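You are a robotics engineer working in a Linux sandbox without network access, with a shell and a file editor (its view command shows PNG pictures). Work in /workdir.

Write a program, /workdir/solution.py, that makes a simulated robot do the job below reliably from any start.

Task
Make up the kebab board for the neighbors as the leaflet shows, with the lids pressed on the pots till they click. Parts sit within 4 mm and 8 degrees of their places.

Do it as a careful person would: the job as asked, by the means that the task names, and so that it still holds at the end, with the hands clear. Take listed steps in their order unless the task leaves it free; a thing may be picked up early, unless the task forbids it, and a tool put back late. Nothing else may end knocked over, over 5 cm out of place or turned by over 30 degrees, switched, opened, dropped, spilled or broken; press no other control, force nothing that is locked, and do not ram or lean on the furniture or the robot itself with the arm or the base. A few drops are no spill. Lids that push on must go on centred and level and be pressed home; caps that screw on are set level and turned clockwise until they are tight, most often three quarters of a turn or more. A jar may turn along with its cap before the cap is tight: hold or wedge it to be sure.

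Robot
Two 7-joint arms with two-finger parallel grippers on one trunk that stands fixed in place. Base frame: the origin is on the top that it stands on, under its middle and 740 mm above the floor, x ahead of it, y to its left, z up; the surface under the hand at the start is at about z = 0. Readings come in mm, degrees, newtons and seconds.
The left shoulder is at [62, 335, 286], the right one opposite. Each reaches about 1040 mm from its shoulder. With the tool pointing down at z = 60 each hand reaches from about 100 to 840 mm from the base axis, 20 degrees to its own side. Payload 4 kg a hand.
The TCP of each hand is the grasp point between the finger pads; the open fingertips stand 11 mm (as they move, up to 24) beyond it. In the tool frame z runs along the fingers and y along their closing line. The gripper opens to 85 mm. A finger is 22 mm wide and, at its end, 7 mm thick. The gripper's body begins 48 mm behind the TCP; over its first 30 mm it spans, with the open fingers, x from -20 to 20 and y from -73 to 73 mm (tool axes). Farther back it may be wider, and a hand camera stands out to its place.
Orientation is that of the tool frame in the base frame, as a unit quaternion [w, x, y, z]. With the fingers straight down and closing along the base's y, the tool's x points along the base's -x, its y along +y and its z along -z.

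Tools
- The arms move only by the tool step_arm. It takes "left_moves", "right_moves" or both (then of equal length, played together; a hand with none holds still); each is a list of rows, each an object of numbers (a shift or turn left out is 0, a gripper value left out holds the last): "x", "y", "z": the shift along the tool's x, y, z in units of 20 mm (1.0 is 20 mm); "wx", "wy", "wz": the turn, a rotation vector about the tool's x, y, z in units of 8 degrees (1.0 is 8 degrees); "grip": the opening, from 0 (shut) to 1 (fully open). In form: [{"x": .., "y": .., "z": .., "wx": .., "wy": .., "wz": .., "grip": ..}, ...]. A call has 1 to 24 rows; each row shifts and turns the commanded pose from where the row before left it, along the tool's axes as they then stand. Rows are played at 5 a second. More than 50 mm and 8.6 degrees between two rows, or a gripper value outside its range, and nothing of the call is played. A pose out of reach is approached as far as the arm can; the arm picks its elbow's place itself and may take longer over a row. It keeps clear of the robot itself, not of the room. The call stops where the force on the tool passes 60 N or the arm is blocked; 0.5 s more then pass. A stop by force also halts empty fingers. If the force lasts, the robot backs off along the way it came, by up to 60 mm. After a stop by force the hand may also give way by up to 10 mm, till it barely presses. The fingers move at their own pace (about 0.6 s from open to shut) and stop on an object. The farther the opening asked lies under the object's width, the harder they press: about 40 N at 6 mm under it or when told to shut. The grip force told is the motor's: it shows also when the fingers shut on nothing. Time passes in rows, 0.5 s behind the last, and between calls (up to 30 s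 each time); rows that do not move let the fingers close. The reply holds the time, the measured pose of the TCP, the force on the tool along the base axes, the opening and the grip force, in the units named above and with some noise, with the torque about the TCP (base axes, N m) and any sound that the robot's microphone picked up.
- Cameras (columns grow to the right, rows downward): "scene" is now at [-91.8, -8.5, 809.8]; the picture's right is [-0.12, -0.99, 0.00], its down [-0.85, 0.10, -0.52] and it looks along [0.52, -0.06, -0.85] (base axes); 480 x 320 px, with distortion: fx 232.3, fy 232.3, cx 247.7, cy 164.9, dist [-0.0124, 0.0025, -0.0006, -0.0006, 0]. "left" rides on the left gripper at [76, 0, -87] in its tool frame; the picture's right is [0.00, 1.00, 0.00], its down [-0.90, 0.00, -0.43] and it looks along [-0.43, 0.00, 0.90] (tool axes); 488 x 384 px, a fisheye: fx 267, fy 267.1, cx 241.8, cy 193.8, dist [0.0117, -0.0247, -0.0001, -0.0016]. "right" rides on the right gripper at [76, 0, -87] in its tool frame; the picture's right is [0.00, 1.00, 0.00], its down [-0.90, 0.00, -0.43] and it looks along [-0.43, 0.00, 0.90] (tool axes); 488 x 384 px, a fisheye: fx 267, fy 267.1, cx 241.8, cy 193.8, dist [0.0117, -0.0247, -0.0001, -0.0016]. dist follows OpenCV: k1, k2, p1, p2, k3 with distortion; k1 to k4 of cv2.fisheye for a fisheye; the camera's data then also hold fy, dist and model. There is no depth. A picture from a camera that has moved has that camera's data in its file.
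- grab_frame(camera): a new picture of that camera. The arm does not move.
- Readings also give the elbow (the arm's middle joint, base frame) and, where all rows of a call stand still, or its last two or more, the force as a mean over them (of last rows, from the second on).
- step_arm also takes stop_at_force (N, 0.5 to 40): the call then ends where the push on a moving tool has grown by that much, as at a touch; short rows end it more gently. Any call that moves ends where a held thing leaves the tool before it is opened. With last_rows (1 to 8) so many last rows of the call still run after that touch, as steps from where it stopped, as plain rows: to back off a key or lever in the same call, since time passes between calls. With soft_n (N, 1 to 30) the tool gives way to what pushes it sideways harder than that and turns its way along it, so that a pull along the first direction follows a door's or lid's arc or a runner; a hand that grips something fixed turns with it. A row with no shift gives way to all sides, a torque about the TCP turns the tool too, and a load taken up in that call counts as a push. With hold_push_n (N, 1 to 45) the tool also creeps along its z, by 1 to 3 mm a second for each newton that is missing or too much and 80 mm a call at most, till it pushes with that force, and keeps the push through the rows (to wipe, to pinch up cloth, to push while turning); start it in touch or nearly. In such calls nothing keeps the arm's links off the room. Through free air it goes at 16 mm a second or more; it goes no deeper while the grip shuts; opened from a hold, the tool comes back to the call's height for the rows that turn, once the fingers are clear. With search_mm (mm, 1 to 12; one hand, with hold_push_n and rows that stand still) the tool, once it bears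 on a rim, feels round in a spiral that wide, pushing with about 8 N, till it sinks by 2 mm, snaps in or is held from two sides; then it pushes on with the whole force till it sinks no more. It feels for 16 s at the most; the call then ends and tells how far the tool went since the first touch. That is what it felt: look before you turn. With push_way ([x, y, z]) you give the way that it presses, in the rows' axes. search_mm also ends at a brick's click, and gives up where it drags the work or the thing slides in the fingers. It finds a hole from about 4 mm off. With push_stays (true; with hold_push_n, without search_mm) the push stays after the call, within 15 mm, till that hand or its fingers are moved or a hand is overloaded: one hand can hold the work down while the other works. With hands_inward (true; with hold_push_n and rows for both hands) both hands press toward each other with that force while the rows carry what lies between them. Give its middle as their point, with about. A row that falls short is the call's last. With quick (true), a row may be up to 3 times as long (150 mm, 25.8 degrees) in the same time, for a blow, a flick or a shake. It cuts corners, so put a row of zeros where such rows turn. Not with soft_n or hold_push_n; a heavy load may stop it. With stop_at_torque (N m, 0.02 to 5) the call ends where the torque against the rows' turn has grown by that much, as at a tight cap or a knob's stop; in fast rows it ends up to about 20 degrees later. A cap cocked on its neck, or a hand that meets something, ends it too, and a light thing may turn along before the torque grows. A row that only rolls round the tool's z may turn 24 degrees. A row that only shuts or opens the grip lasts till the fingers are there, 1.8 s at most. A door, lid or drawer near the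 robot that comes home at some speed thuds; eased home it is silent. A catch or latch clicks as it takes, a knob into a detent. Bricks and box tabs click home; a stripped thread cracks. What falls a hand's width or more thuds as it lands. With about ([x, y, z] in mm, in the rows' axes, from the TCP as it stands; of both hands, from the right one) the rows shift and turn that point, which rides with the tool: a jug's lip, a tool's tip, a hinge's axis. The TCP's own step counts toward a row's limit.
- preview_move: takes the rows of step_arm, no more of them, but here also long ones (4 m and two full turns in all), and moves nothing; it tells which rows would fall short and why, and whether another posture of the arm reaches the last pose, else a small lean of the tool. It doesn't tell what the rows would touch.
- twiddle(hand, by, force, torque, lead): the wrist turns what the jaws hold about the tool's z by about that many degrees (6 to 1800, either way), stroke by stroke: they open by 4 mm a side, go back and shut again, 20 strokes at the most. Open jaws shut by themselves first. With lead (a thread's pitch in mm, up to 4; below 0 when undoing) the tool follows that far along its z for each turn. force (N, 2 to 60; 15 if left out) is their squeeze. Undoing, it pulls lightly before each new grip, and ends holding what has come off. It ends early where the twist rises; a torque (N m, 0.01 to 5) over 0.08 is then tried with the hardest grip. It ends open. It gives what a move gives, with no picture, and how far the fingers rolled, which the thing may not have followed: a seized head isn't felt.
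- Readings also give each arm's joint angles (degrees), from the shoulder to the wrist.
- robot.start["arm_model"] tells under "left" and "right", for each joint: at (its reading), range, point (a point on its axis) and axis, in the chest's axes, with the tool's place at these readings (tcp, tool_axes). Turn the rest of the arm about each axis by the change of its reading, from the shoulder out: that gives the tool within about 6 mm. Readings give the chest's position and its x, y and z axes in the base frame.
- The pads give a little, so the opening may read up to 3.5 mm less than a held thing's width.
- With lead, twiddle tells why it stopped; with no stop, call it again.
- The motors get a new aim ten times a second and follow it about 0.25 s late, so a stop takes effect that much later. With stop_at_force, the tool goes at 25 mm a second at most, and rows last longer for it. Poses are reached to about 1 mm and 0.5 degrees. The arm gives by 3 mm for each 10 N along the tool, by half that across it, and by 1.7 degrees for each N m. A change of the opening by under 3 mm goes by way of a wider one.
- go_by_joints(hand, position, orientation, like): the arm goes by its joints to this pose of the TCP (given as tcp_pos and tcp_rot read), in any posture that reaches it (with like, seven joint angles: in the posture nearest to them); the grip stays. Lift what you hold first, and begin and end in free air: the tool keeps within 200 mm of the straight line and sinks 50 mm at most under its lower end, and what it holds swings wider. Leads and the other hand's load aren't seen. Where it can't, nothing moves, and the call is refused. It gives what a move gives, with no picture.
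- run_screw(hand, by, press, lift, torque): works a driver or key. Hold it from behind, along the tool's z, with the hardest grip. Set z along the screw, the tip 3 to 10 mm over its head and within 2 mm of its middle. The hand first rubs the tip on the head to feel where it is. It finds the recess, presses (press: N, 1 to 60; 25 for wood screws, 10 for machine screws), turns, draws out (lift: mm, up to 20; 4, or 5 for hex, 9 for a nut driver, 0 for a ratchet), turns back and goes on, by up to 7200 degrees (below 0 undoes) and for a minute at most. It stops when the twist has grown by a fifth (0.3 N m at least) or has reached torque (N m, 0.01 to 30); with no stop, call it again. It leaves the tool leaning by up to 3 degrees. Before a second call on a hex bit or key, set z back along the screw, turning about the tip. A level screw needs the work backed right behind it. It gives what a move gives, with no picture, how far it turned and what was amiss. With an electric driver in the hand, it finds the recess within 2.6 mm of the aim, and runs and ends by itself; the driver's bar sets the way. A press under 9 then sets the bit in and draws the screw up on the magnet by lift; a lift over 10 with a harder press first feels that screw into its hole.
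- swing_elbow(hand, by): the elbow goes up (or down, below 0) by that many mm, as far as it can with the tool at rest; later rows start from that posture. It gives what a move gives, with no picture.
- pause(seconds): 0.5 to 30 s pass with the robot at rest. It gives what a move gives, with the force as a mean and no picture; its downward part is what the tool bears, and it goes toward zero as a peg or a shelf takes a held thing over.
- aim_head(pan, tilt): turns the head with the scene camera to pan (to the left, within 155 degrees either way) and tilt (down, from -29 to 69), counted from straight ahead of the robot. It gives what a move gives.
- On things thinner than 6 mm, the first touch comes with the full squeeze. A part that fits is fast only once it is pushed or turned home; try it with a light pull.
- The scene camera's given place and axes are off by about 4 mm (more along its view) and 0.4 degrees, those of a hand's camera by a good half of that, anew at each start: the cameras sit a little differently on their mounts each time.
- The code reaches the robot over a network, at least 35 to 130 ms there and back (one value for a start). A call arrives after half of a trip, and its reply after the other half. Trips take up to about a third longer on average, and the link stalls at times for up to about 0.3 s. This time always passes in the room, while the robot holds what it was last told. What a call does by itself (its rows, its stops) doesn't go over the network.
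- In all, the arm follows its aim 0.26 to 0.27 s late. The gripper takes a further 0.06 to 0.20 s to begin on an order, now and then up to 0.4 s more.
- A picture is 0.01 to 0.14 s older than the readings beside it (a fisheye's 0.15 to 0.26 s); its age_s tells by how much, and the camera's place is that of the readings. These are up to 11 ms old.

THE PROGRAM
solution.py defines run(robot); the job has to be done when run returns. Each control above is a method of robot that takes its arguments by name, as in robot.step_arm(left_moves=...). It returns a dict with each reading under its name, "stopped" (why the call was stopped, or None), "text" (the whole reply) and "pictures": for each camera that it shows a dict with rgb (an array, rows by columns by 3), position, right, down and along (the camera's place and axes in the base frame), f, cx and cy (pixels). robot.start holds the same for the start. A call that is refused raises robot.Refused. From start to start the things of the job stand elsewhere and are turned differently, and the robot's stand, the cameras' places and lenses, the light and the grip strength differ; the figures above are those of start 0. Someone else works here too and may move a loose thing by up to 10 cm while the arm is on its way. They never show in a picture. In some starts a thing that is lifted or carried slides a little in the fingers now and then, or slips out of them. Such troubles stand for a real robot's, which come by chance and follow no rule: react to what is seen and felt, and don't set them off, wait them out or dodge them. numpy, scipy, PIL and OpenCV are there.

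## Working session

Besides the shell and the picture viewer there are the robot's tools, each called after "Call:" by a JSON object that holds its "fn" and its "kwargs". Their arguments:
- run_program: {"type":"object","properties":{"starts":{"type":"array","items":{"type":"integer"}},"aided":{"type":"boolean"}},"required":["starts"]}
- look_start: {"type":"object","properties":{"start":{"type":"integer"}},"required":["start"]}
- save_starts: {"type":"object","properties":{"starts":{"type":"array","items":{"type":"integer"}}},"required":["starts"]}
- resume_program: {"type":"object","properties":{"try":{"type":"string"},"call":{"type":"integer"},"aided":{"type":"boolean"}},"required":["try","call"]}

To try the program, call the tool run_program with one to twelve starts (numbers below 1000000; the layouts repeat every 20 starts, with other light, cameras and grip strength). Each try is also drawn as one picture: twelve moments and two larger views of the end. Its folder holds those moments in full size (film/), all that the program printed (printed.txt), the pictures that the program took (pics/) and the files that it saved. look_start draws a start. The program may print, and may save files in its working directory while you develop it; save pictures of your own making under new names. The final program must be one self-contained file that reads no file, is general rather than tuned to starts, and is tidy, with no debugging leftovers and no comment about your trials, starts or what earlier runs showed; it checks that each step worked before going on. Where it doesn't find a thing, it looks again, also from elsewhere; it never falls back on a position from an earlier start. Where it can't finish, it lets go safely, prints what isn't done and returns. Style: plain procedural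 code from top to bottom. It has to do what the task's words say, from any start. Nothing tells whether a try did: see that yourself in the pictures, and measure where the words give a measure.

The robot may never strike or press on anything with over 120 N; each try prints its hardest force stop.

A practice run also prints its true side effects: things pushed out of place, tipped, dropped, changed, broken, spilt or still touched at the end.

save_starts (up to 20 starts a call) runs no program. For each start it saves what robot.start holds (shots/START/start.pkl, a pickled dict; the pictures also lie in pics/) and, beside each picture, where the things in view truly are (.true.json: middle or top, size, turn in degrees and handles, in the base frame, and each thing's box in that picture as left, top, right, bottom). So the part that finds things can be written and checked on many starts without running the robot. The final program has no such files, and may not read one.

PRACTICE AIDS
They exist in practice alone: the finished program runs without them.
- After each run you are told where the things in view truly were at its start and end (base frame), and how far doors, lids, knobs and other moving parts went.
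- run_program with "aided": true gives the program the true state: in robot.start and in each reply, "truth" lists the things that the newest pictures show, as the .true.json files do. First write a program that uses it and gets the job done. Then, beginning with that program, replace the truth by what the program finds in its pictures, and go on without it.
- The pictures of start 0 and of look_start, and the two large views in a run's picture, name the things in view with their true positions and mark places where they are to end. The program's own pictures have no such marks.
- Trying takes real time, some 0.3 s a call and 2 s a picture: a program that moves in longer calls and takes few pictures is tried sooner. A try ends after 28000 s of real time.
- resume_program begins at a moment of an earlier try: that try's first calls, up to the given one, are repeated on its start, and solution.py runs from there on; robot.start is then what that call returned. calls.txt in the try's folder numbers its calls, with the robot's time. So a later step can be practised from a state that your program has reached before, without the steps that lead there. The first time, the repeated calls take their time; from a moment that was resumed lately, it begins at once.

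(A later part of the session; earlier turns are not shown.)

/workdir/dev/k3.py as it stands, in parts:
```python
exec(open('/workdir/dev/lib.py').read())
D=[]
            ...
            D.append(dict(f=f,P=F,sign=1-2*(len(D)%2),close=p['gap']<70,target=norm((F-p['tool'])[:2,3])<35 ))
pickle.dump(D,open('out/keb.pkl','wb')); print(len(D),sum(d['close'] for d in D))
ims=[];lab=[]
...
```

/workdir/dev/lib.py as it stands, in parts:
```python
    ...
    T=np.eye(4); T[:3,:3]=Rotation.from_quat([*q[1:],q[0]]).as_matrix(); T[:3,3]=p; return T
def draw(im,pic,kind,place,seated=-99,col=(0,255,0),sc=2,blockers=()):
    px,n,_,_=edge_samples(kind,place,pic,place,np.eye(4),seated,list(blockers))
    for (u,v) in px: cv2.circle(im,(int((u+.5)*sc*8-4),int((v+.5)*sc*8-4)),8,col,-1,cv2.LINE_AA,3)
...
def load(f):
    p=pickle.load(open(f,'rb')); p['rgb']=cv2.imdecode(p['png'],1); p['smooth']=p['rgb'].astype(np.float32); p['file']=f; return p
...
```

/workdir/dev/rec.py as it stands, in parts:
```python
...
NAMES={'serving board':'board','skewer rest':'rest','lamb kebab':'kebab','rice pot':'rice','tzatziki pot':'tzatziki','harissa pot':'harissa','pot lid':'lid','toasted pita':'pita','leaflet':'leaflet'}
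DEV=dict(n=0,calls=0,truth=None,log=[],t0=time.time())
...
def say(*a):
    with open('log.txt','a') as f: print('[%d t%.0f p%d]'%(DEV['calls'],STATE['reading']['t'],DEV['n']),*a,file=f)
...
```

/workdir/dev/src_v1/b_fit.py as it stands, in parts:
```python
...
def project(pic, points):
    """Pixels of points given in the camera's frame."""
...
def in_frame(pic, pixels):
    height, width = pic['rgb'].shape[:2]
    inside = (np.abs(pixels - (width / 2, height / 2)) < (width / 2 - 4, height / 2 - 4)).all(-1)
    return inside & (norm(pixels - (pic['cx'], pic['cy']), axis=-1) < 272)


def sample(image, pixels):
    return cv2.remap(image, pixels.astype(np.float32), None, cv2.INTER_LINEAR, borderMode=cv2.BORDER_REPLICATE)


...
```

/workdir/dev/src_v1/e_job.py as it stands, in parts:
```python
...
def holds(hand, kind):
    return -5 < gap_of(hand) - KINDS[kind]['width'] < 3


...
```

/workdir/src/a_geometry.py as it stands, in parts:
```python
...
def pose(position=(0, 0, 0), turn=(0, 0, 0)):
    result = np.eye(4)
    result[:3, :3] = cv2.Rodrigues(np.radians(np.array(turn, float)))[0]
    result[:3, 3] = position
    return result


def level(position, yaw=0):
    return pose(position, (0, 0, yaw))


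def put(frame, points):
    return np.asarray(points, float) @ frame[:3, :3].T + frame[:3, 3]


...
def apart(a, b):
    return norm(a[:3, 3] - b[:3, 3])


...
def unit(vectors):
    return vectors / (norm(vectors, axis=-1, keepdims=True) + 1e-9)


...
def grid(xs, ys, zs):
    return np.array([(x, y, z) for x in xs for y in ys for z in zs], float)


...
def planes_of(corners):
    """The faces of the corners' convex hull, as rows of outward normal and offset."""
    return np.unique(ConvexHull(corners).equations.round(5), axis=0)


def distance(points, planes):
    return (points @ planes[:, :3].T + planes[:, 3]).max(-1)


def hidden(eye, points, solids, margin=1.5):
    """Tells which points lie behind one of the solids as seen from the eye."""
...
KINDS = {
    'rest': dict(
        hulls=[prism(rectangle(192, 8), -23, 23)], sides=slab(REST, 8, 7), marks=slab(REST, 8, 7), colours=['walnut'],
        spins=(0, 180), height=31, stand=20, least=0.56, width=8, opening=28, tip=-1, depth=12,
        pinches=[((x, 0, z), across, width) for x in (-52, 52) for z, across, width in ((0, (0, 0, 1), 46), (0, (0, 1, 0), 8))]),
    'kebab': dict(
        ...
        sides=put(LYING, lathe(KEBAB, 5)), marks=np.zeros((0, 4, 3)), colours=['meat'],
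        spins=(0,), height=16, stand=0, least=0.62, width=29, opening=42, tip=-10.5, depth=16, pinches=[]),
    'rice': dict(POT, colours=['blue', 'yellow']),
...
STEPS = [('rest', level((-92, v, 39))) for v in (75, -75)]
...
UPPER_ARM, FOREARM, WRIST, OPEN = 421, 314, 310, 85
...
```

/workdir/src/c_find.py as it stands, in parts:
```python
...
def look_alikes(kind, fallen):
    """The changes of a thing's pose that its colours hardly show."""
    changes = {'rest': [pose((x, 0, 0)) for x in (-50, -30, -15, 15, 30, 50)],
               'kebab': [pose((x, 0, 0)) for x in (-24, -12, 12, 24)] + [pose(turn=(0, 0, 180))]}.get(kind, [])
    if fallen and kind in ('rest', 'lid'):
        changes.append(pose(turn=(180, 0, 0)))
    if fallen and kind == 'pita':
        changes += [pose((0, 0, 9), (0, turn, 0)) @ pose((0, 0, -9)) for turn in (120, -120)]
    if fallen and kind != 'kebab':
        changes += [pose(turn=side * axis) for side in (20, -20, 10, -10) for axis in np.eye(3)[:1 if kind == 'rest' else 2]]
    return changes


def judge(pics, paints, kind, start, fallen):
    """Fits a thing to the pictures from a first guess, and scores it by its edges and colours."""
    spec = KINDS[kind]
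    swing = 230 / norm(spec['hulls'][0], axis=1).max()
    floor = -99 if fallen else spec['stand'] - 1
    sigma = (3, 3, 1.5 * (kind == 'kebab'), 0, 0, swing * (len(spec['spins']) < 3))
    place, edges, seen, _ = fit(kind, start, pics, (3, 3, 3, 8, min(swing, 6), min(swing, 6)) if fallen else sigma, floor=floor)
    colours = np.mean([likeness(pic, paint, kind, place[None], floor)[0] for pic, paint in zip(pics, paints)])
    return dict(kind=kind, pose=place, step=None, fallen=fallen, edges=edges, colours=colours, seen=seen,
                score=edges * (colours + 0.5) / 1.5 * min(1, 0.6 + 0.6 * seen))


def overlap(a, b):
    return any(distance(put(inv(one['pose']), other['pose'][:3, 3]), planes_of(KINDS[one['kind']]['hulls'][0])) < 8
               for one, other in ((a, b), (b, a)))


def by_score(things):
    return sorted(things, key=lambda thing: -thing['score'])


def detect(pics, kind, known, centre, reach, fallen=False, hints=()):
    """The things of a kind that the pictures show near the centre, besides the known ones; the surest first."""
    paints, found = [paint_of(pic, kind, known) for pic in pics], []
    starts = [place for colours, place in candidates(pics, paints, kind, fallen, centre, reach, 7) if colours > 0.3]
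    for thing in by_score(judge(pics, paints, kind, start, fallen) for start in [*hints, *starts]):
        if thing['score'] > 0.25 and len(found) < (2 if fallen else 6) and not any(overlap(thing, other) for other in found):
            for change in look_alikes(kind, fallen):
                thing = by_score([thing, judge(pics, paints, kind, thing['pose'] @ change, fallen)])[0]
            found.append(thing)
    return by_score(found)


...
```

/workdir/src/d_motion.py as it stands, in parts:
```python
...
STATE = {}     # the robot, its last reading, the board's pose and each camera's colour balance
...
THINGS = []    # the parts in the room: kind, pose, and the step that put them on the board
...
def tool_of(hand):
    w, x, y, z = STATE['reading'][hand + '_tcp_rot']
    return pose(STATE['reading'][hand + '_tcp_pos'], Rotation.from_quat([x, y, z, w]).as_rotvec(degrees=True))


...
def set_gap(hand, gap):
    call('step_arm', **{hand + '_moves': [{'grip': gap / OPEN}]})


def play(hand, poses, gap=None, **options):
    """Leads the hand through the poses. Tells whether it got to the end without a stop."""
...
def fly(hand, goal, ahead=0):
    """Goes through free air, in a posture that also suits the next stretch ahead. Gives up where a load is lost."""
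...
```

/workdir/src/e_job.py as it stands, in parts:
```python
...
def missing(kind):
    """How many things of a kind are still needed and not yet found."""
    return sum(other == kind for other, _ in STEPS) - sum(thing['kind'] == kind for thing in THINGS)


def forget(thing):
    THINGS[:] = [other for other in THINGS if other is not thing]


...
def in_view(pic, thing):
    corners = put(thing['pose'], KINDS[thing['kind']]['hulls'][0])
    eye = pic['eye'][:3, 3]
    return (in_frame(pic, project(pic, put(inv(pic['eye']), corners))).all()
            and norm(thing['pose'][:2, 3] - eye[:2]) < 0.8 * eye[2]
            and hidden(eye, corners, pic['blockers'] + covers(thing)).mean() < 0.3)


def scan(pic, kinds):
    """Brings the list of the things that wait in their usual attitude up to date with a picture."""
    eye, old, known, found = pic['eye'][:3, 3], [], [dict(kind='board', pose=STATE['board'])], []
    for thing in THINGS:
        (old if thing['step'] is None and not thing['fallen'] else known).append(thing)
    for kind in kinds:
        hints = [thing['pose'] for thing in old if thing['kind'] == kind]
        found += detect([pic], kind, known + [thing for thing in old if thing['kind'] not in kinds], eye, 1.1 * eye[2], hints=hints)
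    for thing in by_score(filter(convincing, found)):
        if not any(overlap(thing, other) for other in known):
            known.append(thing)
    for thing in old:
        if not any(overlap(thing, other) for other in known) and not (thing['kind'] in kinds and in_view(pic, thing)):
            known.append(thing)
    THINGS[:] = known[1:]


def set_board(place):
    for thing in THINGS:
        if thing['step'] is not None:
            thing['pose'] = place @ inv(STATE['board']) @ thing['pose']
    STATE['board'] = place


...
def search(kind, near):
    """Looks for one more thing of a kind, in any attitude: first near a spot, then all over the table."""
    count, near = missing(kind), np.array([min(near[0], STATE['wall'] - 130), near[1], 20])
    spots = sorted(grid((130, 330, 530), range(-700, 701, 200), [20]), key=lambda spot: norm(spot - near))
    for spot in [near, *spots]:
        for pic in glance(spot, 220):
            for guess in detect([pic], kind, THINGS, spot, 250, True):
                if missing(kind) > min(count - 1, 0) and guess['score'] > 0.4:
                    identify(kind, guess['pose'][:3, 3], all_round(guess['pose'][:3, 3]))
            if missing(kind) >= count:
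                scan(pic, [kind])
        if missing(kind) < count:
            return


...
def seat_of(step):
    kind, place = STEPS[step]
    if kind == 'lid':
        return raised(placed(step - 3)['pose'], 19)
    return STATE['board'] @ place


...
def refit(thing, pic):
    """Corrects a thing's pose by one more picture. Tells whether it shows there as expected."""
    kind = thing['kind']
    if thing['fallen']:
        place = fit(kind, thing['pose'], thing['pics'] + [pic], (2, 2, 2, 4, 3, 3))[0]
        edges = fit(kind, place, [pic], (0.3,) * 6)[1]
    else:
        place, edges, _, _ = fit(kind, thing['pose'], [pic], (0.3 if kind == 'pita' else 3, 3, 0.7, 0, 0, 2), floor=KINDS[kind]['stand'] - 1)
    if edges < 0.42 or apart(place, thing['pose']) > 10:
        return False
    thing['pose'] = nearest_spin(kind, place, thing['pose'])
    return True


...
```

View /workdir/out/a.png

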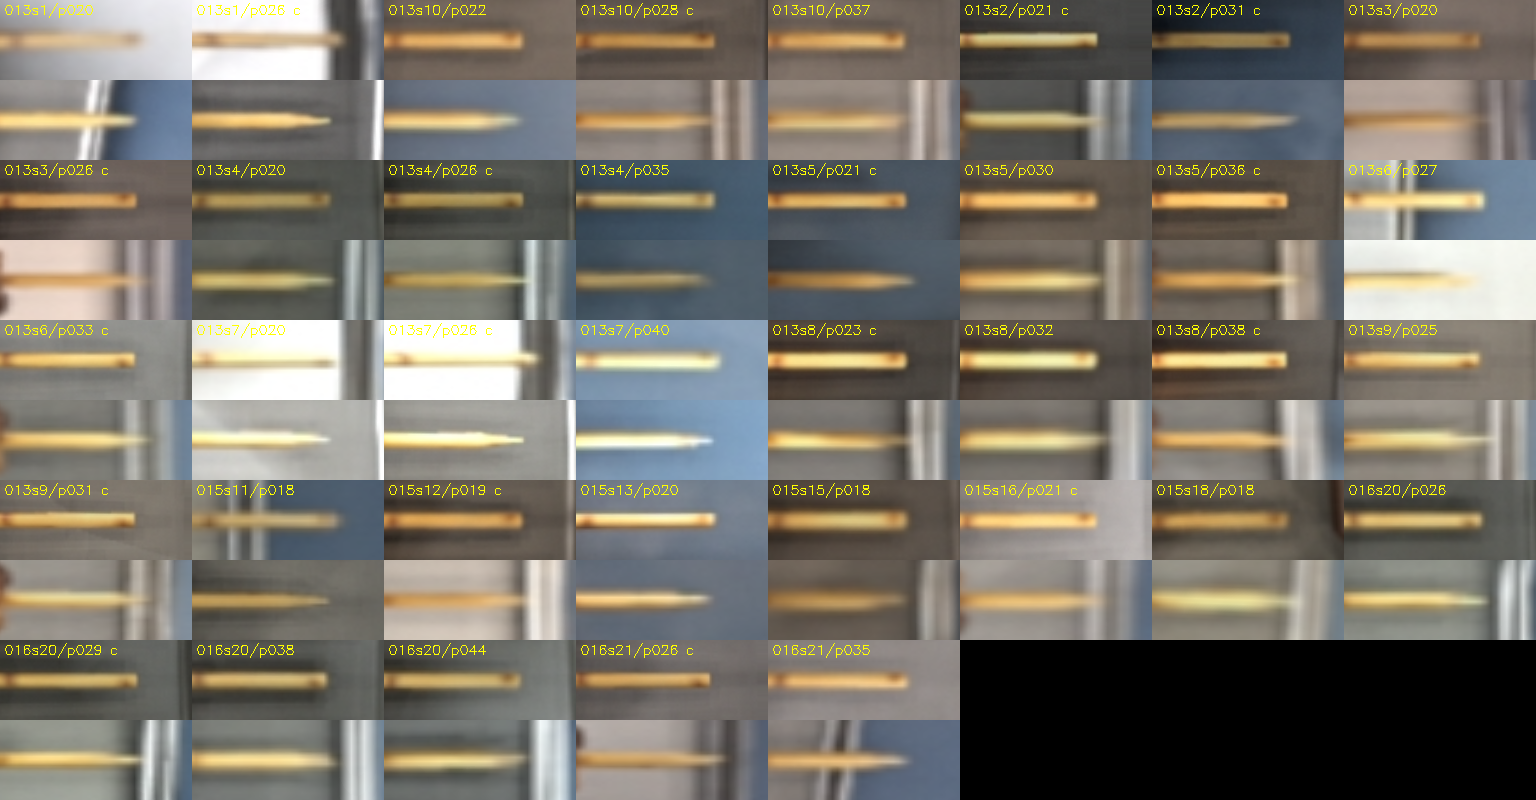

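```bash
cd /workdir && cat > dev/k4.py <<'E'
exec(open('/workdir/dev/lib.py').read())
D=pickle.load(open('out/keb.pkl','rb'))
def bluntness(pic, place, mode=0):
    xs, ys = np.arange(74, 110, 0.5), np.arange(-6, 6.1, 0.5)
    points = put(place, grid(xs, ys, [0]).reshape(len(xs), -1, 3))
    pixels = project(pic, put(inv(pic['eye']), points))
    if not in_frame(pic, pixels).all() or hidden(pic['eye'][:3, 3], points, pic['blockers']).any(): return 0
    strip = sample(pic['smooth'], pixels)
    if mode==0:
        w=np.log(strip[...,0]+8)-np.log(strip[...,2]+8)
        prof=(w-(w[:,:3].mean(1)+w[:,-3:].mean(1))[:,None]/2)[:,4:-4].mean(1)
    elif mode==1:
        ground=(strip[:,:3].mean(1)+strip[:,-3:].mean(1))/2
        d=(strip[:,4:-4]-ground[:,None]).mean(1)
        k=strip[:20].mean(0); k=k[8+np.argmax(norm(k[8:-8]-ground[:20].mean(0),axis=1))]
        s=k-ground; W=np.eye(3)-0.75/3
        s,d=s@W,d@W
        prof=(d*s).sum(1)/((s*s).sum(1)+50)
    elif mode==2:
        w=strip[...,0]-strip[...,2]
        prof=(w-(w[:,:3].mean(1)+w[:,-3:].mean(1))[:,None]/2)[:,4:-4].mean(1)
    blur=0.7*norm(points[-1,0]-pic['eye'][:3,3])/pic['f']
    errs=[]
    for taper in (0.5,12.5):
        T=np.array([np.interp(xs,(e-taper,e,e+.3),(1,.16,0)) for e in np.arange(94,106,.25)])
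        T=ndimage.gaussian_filter1d(T,blur*2,1,mode='nearest')
        errs.append(1.004-(unit(T)@unit(prof)).max()**2)
    return np.log(errs[1]/errs[0])
for mode in (0,1,2):
    R=[]
    for d in D:
        p=load(d['f']); a=bluntness(p,d['P'],mode); b=bluntness(p,d['P']@level((0,0,0),180),mode)
        R.append(((a-b)*d['sign'],d['close'],d['target'],a*d['sign'],-b*d['sign']))
    R=np.array(R)
    for c in (0,1):
        for t in (1,0):
            r=R[(R[:,1]==c)&(R[:,2]==t)]; print(mode,'close',c,'target',t,len(r),np.sort(r[:,0])[:6],np.median(r[:,0]))
E
python3 dev/k4.py
```

```text
0 close 0 target 1 54 [-1.44  0.32  0.79  1.59  1.6   1.67] 2.868966832578365
0 close 0 target 0 33 [0.72 0.92 1.2  1.49 1.55 1.67] 2.570881943289103
0 close 1 target 1 57 [-0.92  0.31  0.35  0.52  0.64  1.02] 2.5505592808503046
0 close 1 target 0 24 [0.   0.   0.   0.   0.   0.75] 1.2269647173428548
1 close 0 target 1 54 [0.98 1.26 1.35 1.75 1.94 2.04] 3.122818690710491
1 close 0 target 0 33 [1.59 1.87 1.92 1.93 1.98 2.24] 2.9200808525188897
1 close 1 target 1 57 [1.16 1.31 1.31 1.42 1.43 1.45] 3.0908114827695172
1 close 1 target 0 24 [0.   0.   0.   0.   0.   0.76] 1.4644417934751228
2 close 0 target 1 54 [0.09 0.19 1.02 1.46 1.98 2.04] 2.860718591134309
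2 close 0 target 0 33 [1.34 1.38 1.66 1.79 1.93 1.94] 2.613896116380835
2 close 1 target 1 57 [0.14 0.66 1.17 1.22 1.23 1.24] 2.8972578176828536
2 close 1 target 0 24 [0.   0.   0.   0.   0.   0.88] 1.3586807088163608
```

```bash
cd /workdir && python3 - <<'E'
s=open('src/c_find.py').read()
s=s.replace("""               'kebab': [pose((x, 0, 0)) for x in (-24, -12, 12, 24)] + [pose(turn=(0, 0, 180))]}.get(kind, [])""","""               'kebab': [pose((x, 0, 0)) for x in (-24, -12, 12, 24)]}.get(kind, [])""")
s=s.replace('''def judge(pics''','''def bluntness(pic, place):
    """Positive where the skewer's end on the pose's x side looks blunt, negative where it looks pointed."""
    xs, eye = np.arange(74, 110, 0.5), put(inv(place), pic['eye'][:3, 3])
    facing = place @ pose(turn=(np.degrees(np.arctan2(-eye[1], eye[2])), 0, 0))
    points = put(facing, grid(xs, np.arange(-6, 6.1, 0.5), [0]).reshape(len(xs), -1, 3))
    pixels = project(pic, put(inv(pic['eye']), points))
    if not in_frame(pic, pixels).all() or hidden(pic['eye'][:3, 3], points, pic['blockers']).any():
        return 0
    strip = sample(pic['smooth'], pixels) @ (np.eye(3) - 0.25)
    ground, middle = strip[:, (0, 1, 2, -3, -2, -1)].mean(1), strip[:20, 8:-8].mean(0)
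    wood = middle[norm(middle - ground[:20].mean(0), axis=1).argmax()] - ground
    widths = ((strip[:, 4:-4].mean(1) - ground) * wood).sum(1) / ((wood ** 2).sum(1) + 50)
    shapes = [[np.interp(xs, (end - taper, end, end + 0.3), (1, 0.16, 0)) for end in np.arange(94, 106, 0.25)] for taper in (0.5, 12.5)]
    shapes = ndimage.gaussian_filter1d(shapes, 1.4 * norm(eye - (100, 0, 0)) / pic['f'], mode='nearest')
    blunt, pointed = 1.004 - (unit(shapes) @ unit(widths)).max(1) ** 2
    return np.log(pointed / blunt)


def direction(pics, place):
    """Positive where a kebab points the way that its pose says, negative where it points the other way."""
    return sum(bluntness(pic, place) - bluntness(pic, place @ level((0, 0, 0), 180)) for pic in pics)


def judge(pics''')
a=s.index("def overlap(a, b):"); b=s.index("def by_score")
s=s[:a]+'''def overlap(thing, other):
    """Tells whether a part would take up some of another thing's room."""
    depths = distance(put(inv(other['pose']) @ thing['pose'], KINDS[thing['kind']]['skin'][:, 0]), planes_of(KINDS[other['kind']]['hulls'][0]))
    return (depths < 2).mean() > 0.08 or apart(thing['pose'], other['pose']) < 22


'''+s[b:]
s=s.replace("""            found.append(thing)
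    return by_score(found)""","""            if kind == 'kebab' and direction(pics, thing['pose']) < 0:
                thing['pose'] = thing['pose'] @ level((0, 0, 0), 180)
            found.append(thing)
    return by_score(found)""")
open('src/c_find.py','w').write(s)
s=open('src/e_job.py').read()
a=s.index("def scan(pic, kinds):"); b=s.index("def set_board")
s=s[:a]+'''def scan(pic, kinds):
    """Brings the list of the things of these kinds that wait in their usual attitude up to date with a picture."""
    eye, board = pic['eye'][:3, 3], dict(kind='board', pose=STATE['board'])
    old = [thing for thing in THINGS if thing['kind'] in kinds and thing['step'] is None and not thing['fallen']]
    kept = [thing for thing in old if not in_view(pic, thing)]
    for thing in old:
        forget(thing)
    found = [thing for kind in kinds for thing in detect(
        [pic], kind, THINGS + [board], eye, 1.1 * eye[2], hints=[other['pose'] for other in old if other['kind'] == kind])]
    for thing in sorted([*filter(convincing, found), *kept], key=lambda thing: 0.15 * any(thing is other for other in kept) - thing['score']):
        if missing(thing['kind']) > 0 and not any(overlap(thing, other) for other in THINGS + [board]):
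            THINGS.append(thing)


'''+s[b:]
s=s.replace("""    if edges < 0.42 or apart(place, thing['pose']) > 10:
        return False""","""    if edges < 0.42 or apart(place, thing['pose']) > 10 or kind == 'kebab' and direction([pic], place) < -0.7:
        return False""")
s=s.replace("if missing(kind) > min(count - 1, 0) and guess['score'] > 0.4:","if missing(kind) > 0 and guess['score'] > 0.4:")
open('src/e_job.py','w').write(s)
s=open('src/a_geometry.py').read()
s=s.replace("width=29, opening=42","width=29, opening=38")
open('src/a_geometry.py','w').write(s)
E
cat > dev/drop.py <<'E'
_pick2=pick
def pick(step):
    hand=_pick2(step)
    rng=DEV.setdefault('rng',np.random.default_rng(int(abs(STATE['reading']['t'])*1000)))
    done=DEV.setdefault('dropped',set())
    if hand and holds(hand) and step not in done:
        done.add(step)
        if rng.random()<DROP.get(STEPS[step][0],0.5):
            a=tool_of(hand); b=seat_of(step)[:3,3]; share=max(rng.random()-0.5,0)**2*3
            if share>0.05: fly(hand,pose((b-a[:3,3])*(share,share,0)+(0,0,rng.uniform(0,40)))@a)
            if holds(hand):
                g=tool_of(hand); ang=rng.uniform(0,6.28); way=np.array([np.cos(ang),np.sin(ang),0])*rng.uniform(1,9)
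                tv=np.cross(way,(0,0,1))/norm(way)*rng.uniform(0,5); ps=[]
                for i in range(1,5):
                    p=pose(turn=tv*i)@g; p[:3,3]=g[:3,3]+way*i; ps.append(p)
                play(hand,ps,gap=OPEN); set_gap(hand,0); say(' DROPPED',STEPS[step][0])
    return hand
DROP=dict(rest=0.7,kebab=0.2,rice=0.4,tzatziki=0.4,harissa=0.4,lid=0.5,pita=0.6)
_identify=identify
def identify(k,s,p):
    _identify(k,s,p)
    for t in {tuple(t['centre']):t for q in p for t in q['truth'] or [] if NAMES.get(t['name'])==k and norm(np.array(t['centre'][:2])-s[:2])<100}.values(): say('    truth',t['centre'],'t',t['tilt'],'y',t['yaw'])
E
dev/build.sh dev/rec.py dev/log.py dev/drop.py
```

```text
1654 solution.py
```

Call:
{"fn": "run_program", "kwargs": {"starts": [22,23,24,25,26,27], "aided": true}}

```text
start 22: the program ran to its end; ended at 1207 s after 705 calls; force stops 0; side effects: none; picture: runs/017_start22/film.png
truly, at the start (base frame, mm): serving board middle [307.0, 180.0, 14.0], turned -90.0 degrees; skewer rest middle [441.0, 550.0, 31.0], turned -98.0 degrees; skewer rest middle [480.0, 544.0, 31.0], turned -98.0 degrees; lamb kebab middle [235.0, 599.0, 17.0], turned 0.0 degrees; lamb kebab middle [621.0, 511.0, 13.0], turned -88.0 degrees; lamb kebab middle [199.0, 519.0, 17.0], turned -172.0 degrees; lamb kebab middle [240.0, 440.0, 17.0], turned 4.0 degrees; rice pot middle [124.0, -25.0, 21.0], turned 43.0 degrees; toasted pita middle [486.0, -109.0, 47.0], turned -92.0 degrees; tzatziki pot middle [189.0, -132.0, 21.0], turned -98.0 degrees; toasted pita middle [482.0, -209.0, 47.0], turned -92.0 degrees; harissa pot middle [366.0, -262.0, 21.0], turned 133.0 degrees; toasted pita middle [479.0, -309.0, 47.0],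 turned -92.0 degrees; pot lid middle [650.0, -107.0, 5.0], turned -6.0 degrees; pot lid middle [207.0, -237.0, 5.0], turned 143.0 degrees; pot lid middle [345.0, -121.0, 5.0], turned -75.0 degrees
truly, at the end (base frame, mm): serving board middle [307.0, 180.0, 14.0], turned -90.0 degrees; skewer rest middle [383.0, 271.0, 39.0], turned -90.0 degrees; skewer rest middle [233.0, 272.0, 39.0], turned 89.0 degrees; lamb kebab middle [307.0, 197.0, 56.0], turned 0.0 degrees; lamb kebab middle [309.0, 297.0, 56.0], turned 0.0 degrees; lamb kebab middle [308.0, 347.0, 56.0], turned 0.0 degrees; lamb kebab middle [308.0, 247.0, 56.0], turned 0.0 degrees; rice pot middle [235.0, 120.0, 40.0], turned 26.0 degrees; toasted pita middle [378.0, 27.0, 47.0], turned -90.0 degrees; tzatziki pot middle [307.0, 119.0, 40.0], turned -147.0 degrees; toasted pita middle [306.0, 27.0, 47.0], turned -90.0 degrees; harissa pot middle [377.0, 118.0, 40.0], turned -154.0 degrees; toasted pita middle [234.0, 28.0, 47.0], turned -90.0 degrees; pot lid middle [377.0, 118.0, 59.0], turned 34.0 degrees; pot lid middle [307.0, 119.0, 59.0], turned 109.0 degrees; pot lid middle [235.0, 120.0, 59.0], turned -39.0 degrees
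The kebab board is made up.

start 23: the program ran to its end; ended at 1511 s after 835 calls; force stops 0; side effects: none; picture: runs/017_start23/film.png
truly, at the start (base frame, mm): serving board middle [293.0, 47.0, 14.0], turned -90.0 degrees; skewer rest middle [529.0, 377.0, 31.0], turned -53.0 degrees; skewer rest middle [561.0, 401.0, 31.0], turned -53.0 degrees; lamb kebab middle [277.0, 485.0, 17.0], turned -8.0 degrees; lamb kebab middle [271.0, 432.0, 17.0], turned -7.0 degrees; lamb kebab middle [265.0, 380.0, 17.0], turned -5.0 degrees; lamb kebab middle [260.0, 327.0, 17.0], turned -4.0 degrees; rice pot middle [306.0, -342.0, 21.0], turned -178.0 degrees; toasted pita middle [393.0, -227.0, 47.0], turned -87.0 degrees; tzatziki pot middle [207.0, -308.0, 21.0], turned -117.0 degrees; toasted pita middle [399.0, -327.0, 47.0], turned -87.0 degrees; harissa pot middle [99.0, -436.0, 21.0], turned 164.0 degrees; toasted pita middle [405.0, -427.0, 47.0], turned -87.0 degrees; pot lid middle [580.0, -287.0, 5.0], turned -90.0 degrees; pot lid middle [223.0, -409.0, 5.0], turned -116.0 degrees; pot lid middle [307.0, -208.0, 5.0], turned 166.0 degrees
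truly, at the end (base frame, mm): serving board middle [293.0, 47.0, 14.0], turned -90.0 degrees; skewer rest middle [368.0, 139.0, 39.0], turned -90.0 degrees; skewer rest middle [219.0, 139.0, 39.0], turned 90.0 degrees; lamb kebab middle [294.0, 64.0, 56.0], turned 0.0 degrees; lamb kebab middle [294.0, 114.0, 56.0], turned 0.0 degrees; lamb kebab middle [293.0, 164.0, 56.0], turned 0.0 degrees; lamb kebab middle [296.0, 214.0, 56.0], turned 0.0 degrees; rice pot middle [219.0, -12.0, 40.0], turned 149.0 degrees; toasted pita middle [221.0, -104.0, 47.0], turned 90.0 degrees; tzatziki pot middle [291.0, -13.0, 40.0], turned -134.0 degrees; toasted pita middle [291.0, -105.0, 47.0], turned -90.0 degrees; harissa pot middle [362.0, -13.0, 40.0], turned 167.0 degrees; toasted pita middle [363.0, -105.0, 47.0], turned -90.0 degrees; pot lid middle [219.0, -12.0, 59.0], turned 18.0 degrees; pot lid middle [362.0, -13.0, 59.0], turned -73.0 degrees; pot lid middle [291.0, -13.0, 59.0], turned 148.0 degrees
The kebab board is made up.

start 24: the program ran to its end; ended at 1348 s after 743 calls; force stops 0; side effects: none; picture: runs/017_start24/film.png
truly, at the start (base frame, mm): serving board middle [313.0, -212.0, 14.0], turned -88.0 degrees; skewer rest middle [511.0, 119.0, 31.0], turned -92.0 degrees; skewer rest middle [551.0, 117.0, 31.0], turned -92.0 degrees; lamb kebab middle [303.0, 211.0, 17.0], turned -4.0 degrees; lamb kebab middle [301.0, 158.0, 17.0], turned -3.0 degrees; lamb kebab middle [365.0, 275.0, 13.0], turned 179.0 degrees; lamb kebab middle [297.0, 52.0, 17.0], turned 0.0 degrees; rice pot middle [147.0, -663.0, 21.0], turned 74.0 degrees; toasted pita middle [433.0, -534.0, 47.0], turned -86.0 degrees; tzatziki pot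 middle [334.0, -607.0, 21.0], turned -59.0 degrees; toasted pita middle [440.0, -634.0, 47.0], turned -86.0 degrees; harissa pot middle [194.0, -498.0, 21.0], turned 177.0 degrees; toasted pita middle [446.0, -733.0, 47.0], turned -86.0 degrees; pot lid middle [533.0, -620.0, 5.0], turned -131.0 degrees; pot lid middle [226.0, -668.0, 5.0], turned 1.0 degrees; pot lid middle [296.0, -467.0, 5.0], turned -93.0 degrees
truly, at the end (base frame, mm): serving board middle [313.0, -212.0, 14.0], turned -88.0 degrees; skewer rest middle [384.0, -118.0, 39.0], turned -88.0 degrees; skewer rest middle [234.0, -123.0, 39.0], turned 92.0 degrees; lamb kebab middle [311.0, -145.0, 56.0], turned 2.0 degrees; lamb kebab middle [308.0, -45.0, 56.0], turned 2.0 degrees; lamb kebab middle [311.0, -195.0, 56.0], turned 2.0 degrees; lamb kebab middle [309.0, -95.0, 56.0], turned 2.0 degrees; rice pot middle [244.0, -274.0, 40.0], turned -149.0 degrees; toasted pita middle [317.0, -363.0, 47.0], turned 92.0 degrees; tzatziki pot middle [316.0, -270.0, 40.0], turned -31.0 degrees; toasted pita middle [245.0, -376.0, 62.0], turned 93.0 degrees; harissa pot middle [385.0, -271.0, 40.0], turned -166.0 degrees; toasted pita middle [390.0, -362.0, 47.0], turned -88.0 degrees; pot lid middle [316.0, -270.0, 59.0], turned 169.0 degrees; pot lid middle [385.0, -271.0, 59.0], turned 102.0 degrees; pot lid middle [244.0, -274.0, 59.0], turned 27.0 degrees
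The kebab board is made up.

start 25: the program ran to its end; ended at 1322 s after 458 calls; force stops 0; side effects: none; picture: runs/017_start25/film.png
truly, at the start (base frame, mm): serving board middle [290.0, 30.0, 14.0], turned -87.0 degrees; skewer rest middle [466.0, 372.0, 31.0], turned -92.0 degrees; skewer rest middle [506.0, 371.0, 31.0], turned -92.0 degrees; lamb kebab middle [285.0, 462.0, 17.0], turned -2.0 degrees; lamb kebab middle [371.0, 537.0, 13.0], turned 10.0 degrees; lamb kebab middle [285.0, 356.0, 17.0], turned 1.0 degrees; lamb kebab middle [285.0, 303.0, 17.0], turned 2.0 degrees; rice pot middle [156.0, -436.0, 21.0], turned 35.0 degrees; toasted pita middle [420.0, -240.0, 47.0], turned -90.0 degrees; tzatziki pot middle [325.0, -341.0, 21.0], turned -106.0 degrees; toasted pita middle [420.0, -340.0, 47.0], turned -90.0 degrees; harissa pot middle [305.0, -246.0, 21.0], turned -135.0 degrees; toasted pita middle [420.0, -440.0, 47.0], turned -90.0 degrees; pot lid middle [159.0, -271.0, 5.0], turned -110.0 degrees; pot lid middle [528.0, -362.0, 5.0], turned -38.0 degrees; pot lid middle [523.0, -261.0, 5.0], turned 17.0 degrees
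truly, at the end (base frame, mm): serving board middle [290.0, 30.0, 14.0], turned -87.0 degrees; skewer rest middle [435.0, 241.0, 15.0], turned -93.0 degrees; skewer rest middle [359.0, 127.0, 39.0], turned -87.0 degrees; lamb kebab middle [289.0, 459.0, 17.0], turned 0.0 degrees; lamb kebab middle [371.0, 537.0, 13.0], turned 10.0 degrees; lamb kebab middle [293.0, 353.0, 17.0], turned 3.0 degrees; lamb kebab middle [294.0, 300.0, 17.0], turned 5.0 degrees; rice pot middle [156.0, -436.0, 21.0], turned 35.0 degrees; toasted pita middle [420.0, -240.0, 47.0], turned -90.0 degrees; tzatziki pot middle [325.0, -341.0, 21.0], turned -106.0 degrees; toasted pita middle [420.0, -340.0, 47.0], turned -90.0 degrees; harissa pot middle [305.0, -246.0, 21.0], turned -135.0 degrees; toasted pita middle [420.0, -440.0, 47.0], turned -90.0 degrees; pot lid middle [159.0, -271.0, 5.0], turned -110.0 degrees; pot lid middle [528.0, -362.0, 5.0], turned -38.0 degrees; pot lid middle [523.0, -261.0, 5.0], turned 17.0 degrees
Trying again: no hand can grip the rest
Trying again: no hand can grip the rest
Trying again: no hand can grip the rest
Trying again: no hand can grip the rest
Trying again: no hand can grip the rest
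Trying again: no hand can grip the rest
Trying again: no hand can grip the rest
Stopped: the rest could not be set in its place
Not done: rest (step 2), kebab (step 3), kebab (step 4), kebab (step 5), kebab (step 6), rice (step 7), tzatziki (step 8), harissa (step 9), lid (step 10), lid (step 11), lid (step 12), pita (step 13), pita (step 14), pita (step 15)

start 26: the program ran to its end; ended at 781 s after 288 calls; force stops 0; side effects: none; picture: runs/017_start26/film.png
truly, at the start (base frame, mm): serving board middle [336.0, -18.0, 14.0], turned 94.0 degrees; skewer rest middle [493.0, 353.0, 31.0], turned -90.0 degrees; skewer rest middle [533.0, 353.0, 31.0], turned -90.0 degrees; lamb kebab middle [305.0, 485.0, 13.0], turned -179.0 degrees; lamb kebab middle [335.0, 358.0, 17.0], turned -1.0 degrees; lamb kebab middle [335.0, 306.0, 17.0], turned 1.0 degrees; lamb kebab middle [300.0, 254.0, 17.0], turned -179.0 degrees; rice pot middle [402.0, -297.0, 21.0], turned 83.0 degrees; toasted pita middle [479.0, -300.0, 47.0], turned -88.0 degrees; tzatziki pot middle [374.0, -405.0, 21.0], turned -154.0 degrees; toasted pita middle [483.0, -399.0, 47.0], turned -88.0 degrees; harissa pot middle [101.0, -227.0, 21.0], turned 135.0 degrees; toasted pita middle [487.0, -499.0, 47.0], turned -88.0 degrees; pot lid middle [238.0, -434.0, 5.0], turned 89.0 degrees; pot lid middle [589.0, -308.0, 5.0], turned -123.0 degrees; pot lid middle [348.0, -521.0, 5.0], turned 14.0 degrees
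truly, at the end (base frame, mm): serving board middle [336.0, -18.0, 14.0], turned 94.0 degrees; skewer rest middle [469.0, 45.0, 4.0], turned -85.0 degrees; skewer rest middle [267.0, -116.0, 39.0], turned 94.0 degrees; lamb kebab middle [305.0, 485.0, 13.0], turned -179.0 degrees; lamb kebab middle [335.0, 358.0, 17.0], turned -1.0 degrees; lamb kebab middle [335.0, 306.0, 17.0], turned 1.0 degrees; lamb kebab middle [300.0, 254.0, 17.0], turned -179.0 degrees; rice pot middle [402.0, -297.0, 21.0], turned 83.0 degrees; toasted pita middle [479.0, -300.0, 47.0], turned -88.0 degrees; tzatziki pot middle [374.0, -405.0, 21.0], turned -154.0 degrees; toasted pita middle [483.0, -399.0, 47.0], turned -88.0 degrees; harissa pot middle [101.0, -227.0, 21.0], turned 135.0 degrees; toasted pita middle [487.0, -499.0, 47.0], turned -88.0 degrees; pot lid middle [238.0, -434.0, 5.0], turned 89.0 degrees; pot lid middle [589.0, -308.0, 5.0], turned -123.0 degrees; pot lid middle [348.0, -521.0, 5.0], turned 14.0 degrees
Trying again: no hand can grip the rest
Trying again: no hand can grip the rest
Trying again: no hand can grip the rest
Trying again: no hand can grip the rest
Trying again: no hand can grip the rest
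Trying again: no hand can grip the rest
Trying again: no hand can grip the rest
Trying again: no hand can grip the rest
Trying again: no hand can grip the rest
Trying again: no hand can grip the rest
Trying again: no hand can grip the rest
Trying again: no hand can grip the rest
Trying again: no hand can grip the rest
Stopped: the rest could not be set in its place
Not done: rest (step 2), kebab (step 3), kebab (step 4), kebab (step 5), kebab (step 6), rice (step 7), tzatziki (step 8), harissa (step 9), lid (step 10), lid (step 11), lid (step 12), pita (step 13), pita (step 14), pita (step 15)

start 27: the program ran to its end; ended at 2582 s after 1432 calls; force stops 0; side effects: none; picture: runs/017_start27/film.png
truly, at the start (base frame, mm): serving board middle [292.0, -122.0, 14.0], turned -85.0 degrees; skewer rest middle [534.0, 259.0, 31.0], turned -95.0 degrees; skewer rest middle [573.0, 255.0, 31.0], turned -95.0 degrees; lamb kebab middle [302.0, 386.0, 13.0], turned 5.0 degrees; lamb kebab middle [360.0, 273.0, 17.0], turned -10.0 degrees; lamb kebab middle [338.0, 198.0, 17.0], turned 1.0 degrees; lamb kebab middle [338.0, 145.0, 17.0], turned 2.0 degrees; rice pot middle [78.0, -493.0, 21.0], turned 164.0 degrees; toasted pita middle [494.0, -405.0, 47.0], turned -95.0 degrees; tzatziki pot middle [375.0, -396.0, 21.0], turned 49.0 degrees; toasted pita middle [486.0, -504.0, 47.0], turned -95.0 degrees; harissa pot middle [214.0, -406.0, 21.0], turned -74.0 degrees; toasted pita middle [478.0, -604.0, 47.0], turned -95.0 degrees; pot lid middle [314.0, -571.0, 5.0], turned 87.0 degrees; pot lid middle [189.0, -630.0, 5.0], turned -166.0 degrees; pot lid middle [683.0, -492.0, 5.0], turned -71.0 degrees
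truly, at the end (base frame, mm): serving board middle [292.0, -122.0, 14.0], turned -85.0 degrees; skewer rest middle [209.0, -36.0, 39.0], turned -85.0 degrees; skewer rest middle [358.0, -24.0, 39.0], turned -85.0 degrees; lamb kebab middle [277.0, 45.0, 56.0], turned 5.0 degrees; lamb kebab middle [292.0, -104.0, 56.0], turned 5.0 degrees; lamb kebab middle [282.0, -5.0, 56.0], turned 5.0 degrees; lamb kebab middle [287.0, -55.0, 56.0], turned 5.0 degrees; rice pot middle [225.0, -188.0, 40.0], turned -103.0 degrees; toasted pita middle [494.0, -405.0, 47.0], turned -95.0 degrees; tzatziki pot middle [447.0, -336.0, 24.0], turned -152.0 degrees; toasted pita middle [486.0, -504.0, 47.0], turned -95.0 degrees; harissa pot middle [214.0, -406.0, 21.0], turned -74.0 degrees; toasted pita middle [478.0, -604.0, 47.0], turned -95.0 degrees; pot lid middle [314.0, -571.0, 5.0], turned 87.0 degrees; pot lid middle [189.0, -630.0, 5.0], turned -166.0 degrees; pot lid middle [683.0, -492.0, 5.0], turned -71.0 degrees
Stopped: the tzatziki could not be set in its place
Not done: tzatziki (step 8), harissa (step 9), lid (step 10), lid (step 11), lid (step 12), pita (step 13), pita (step 14), pita (step 15)
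```

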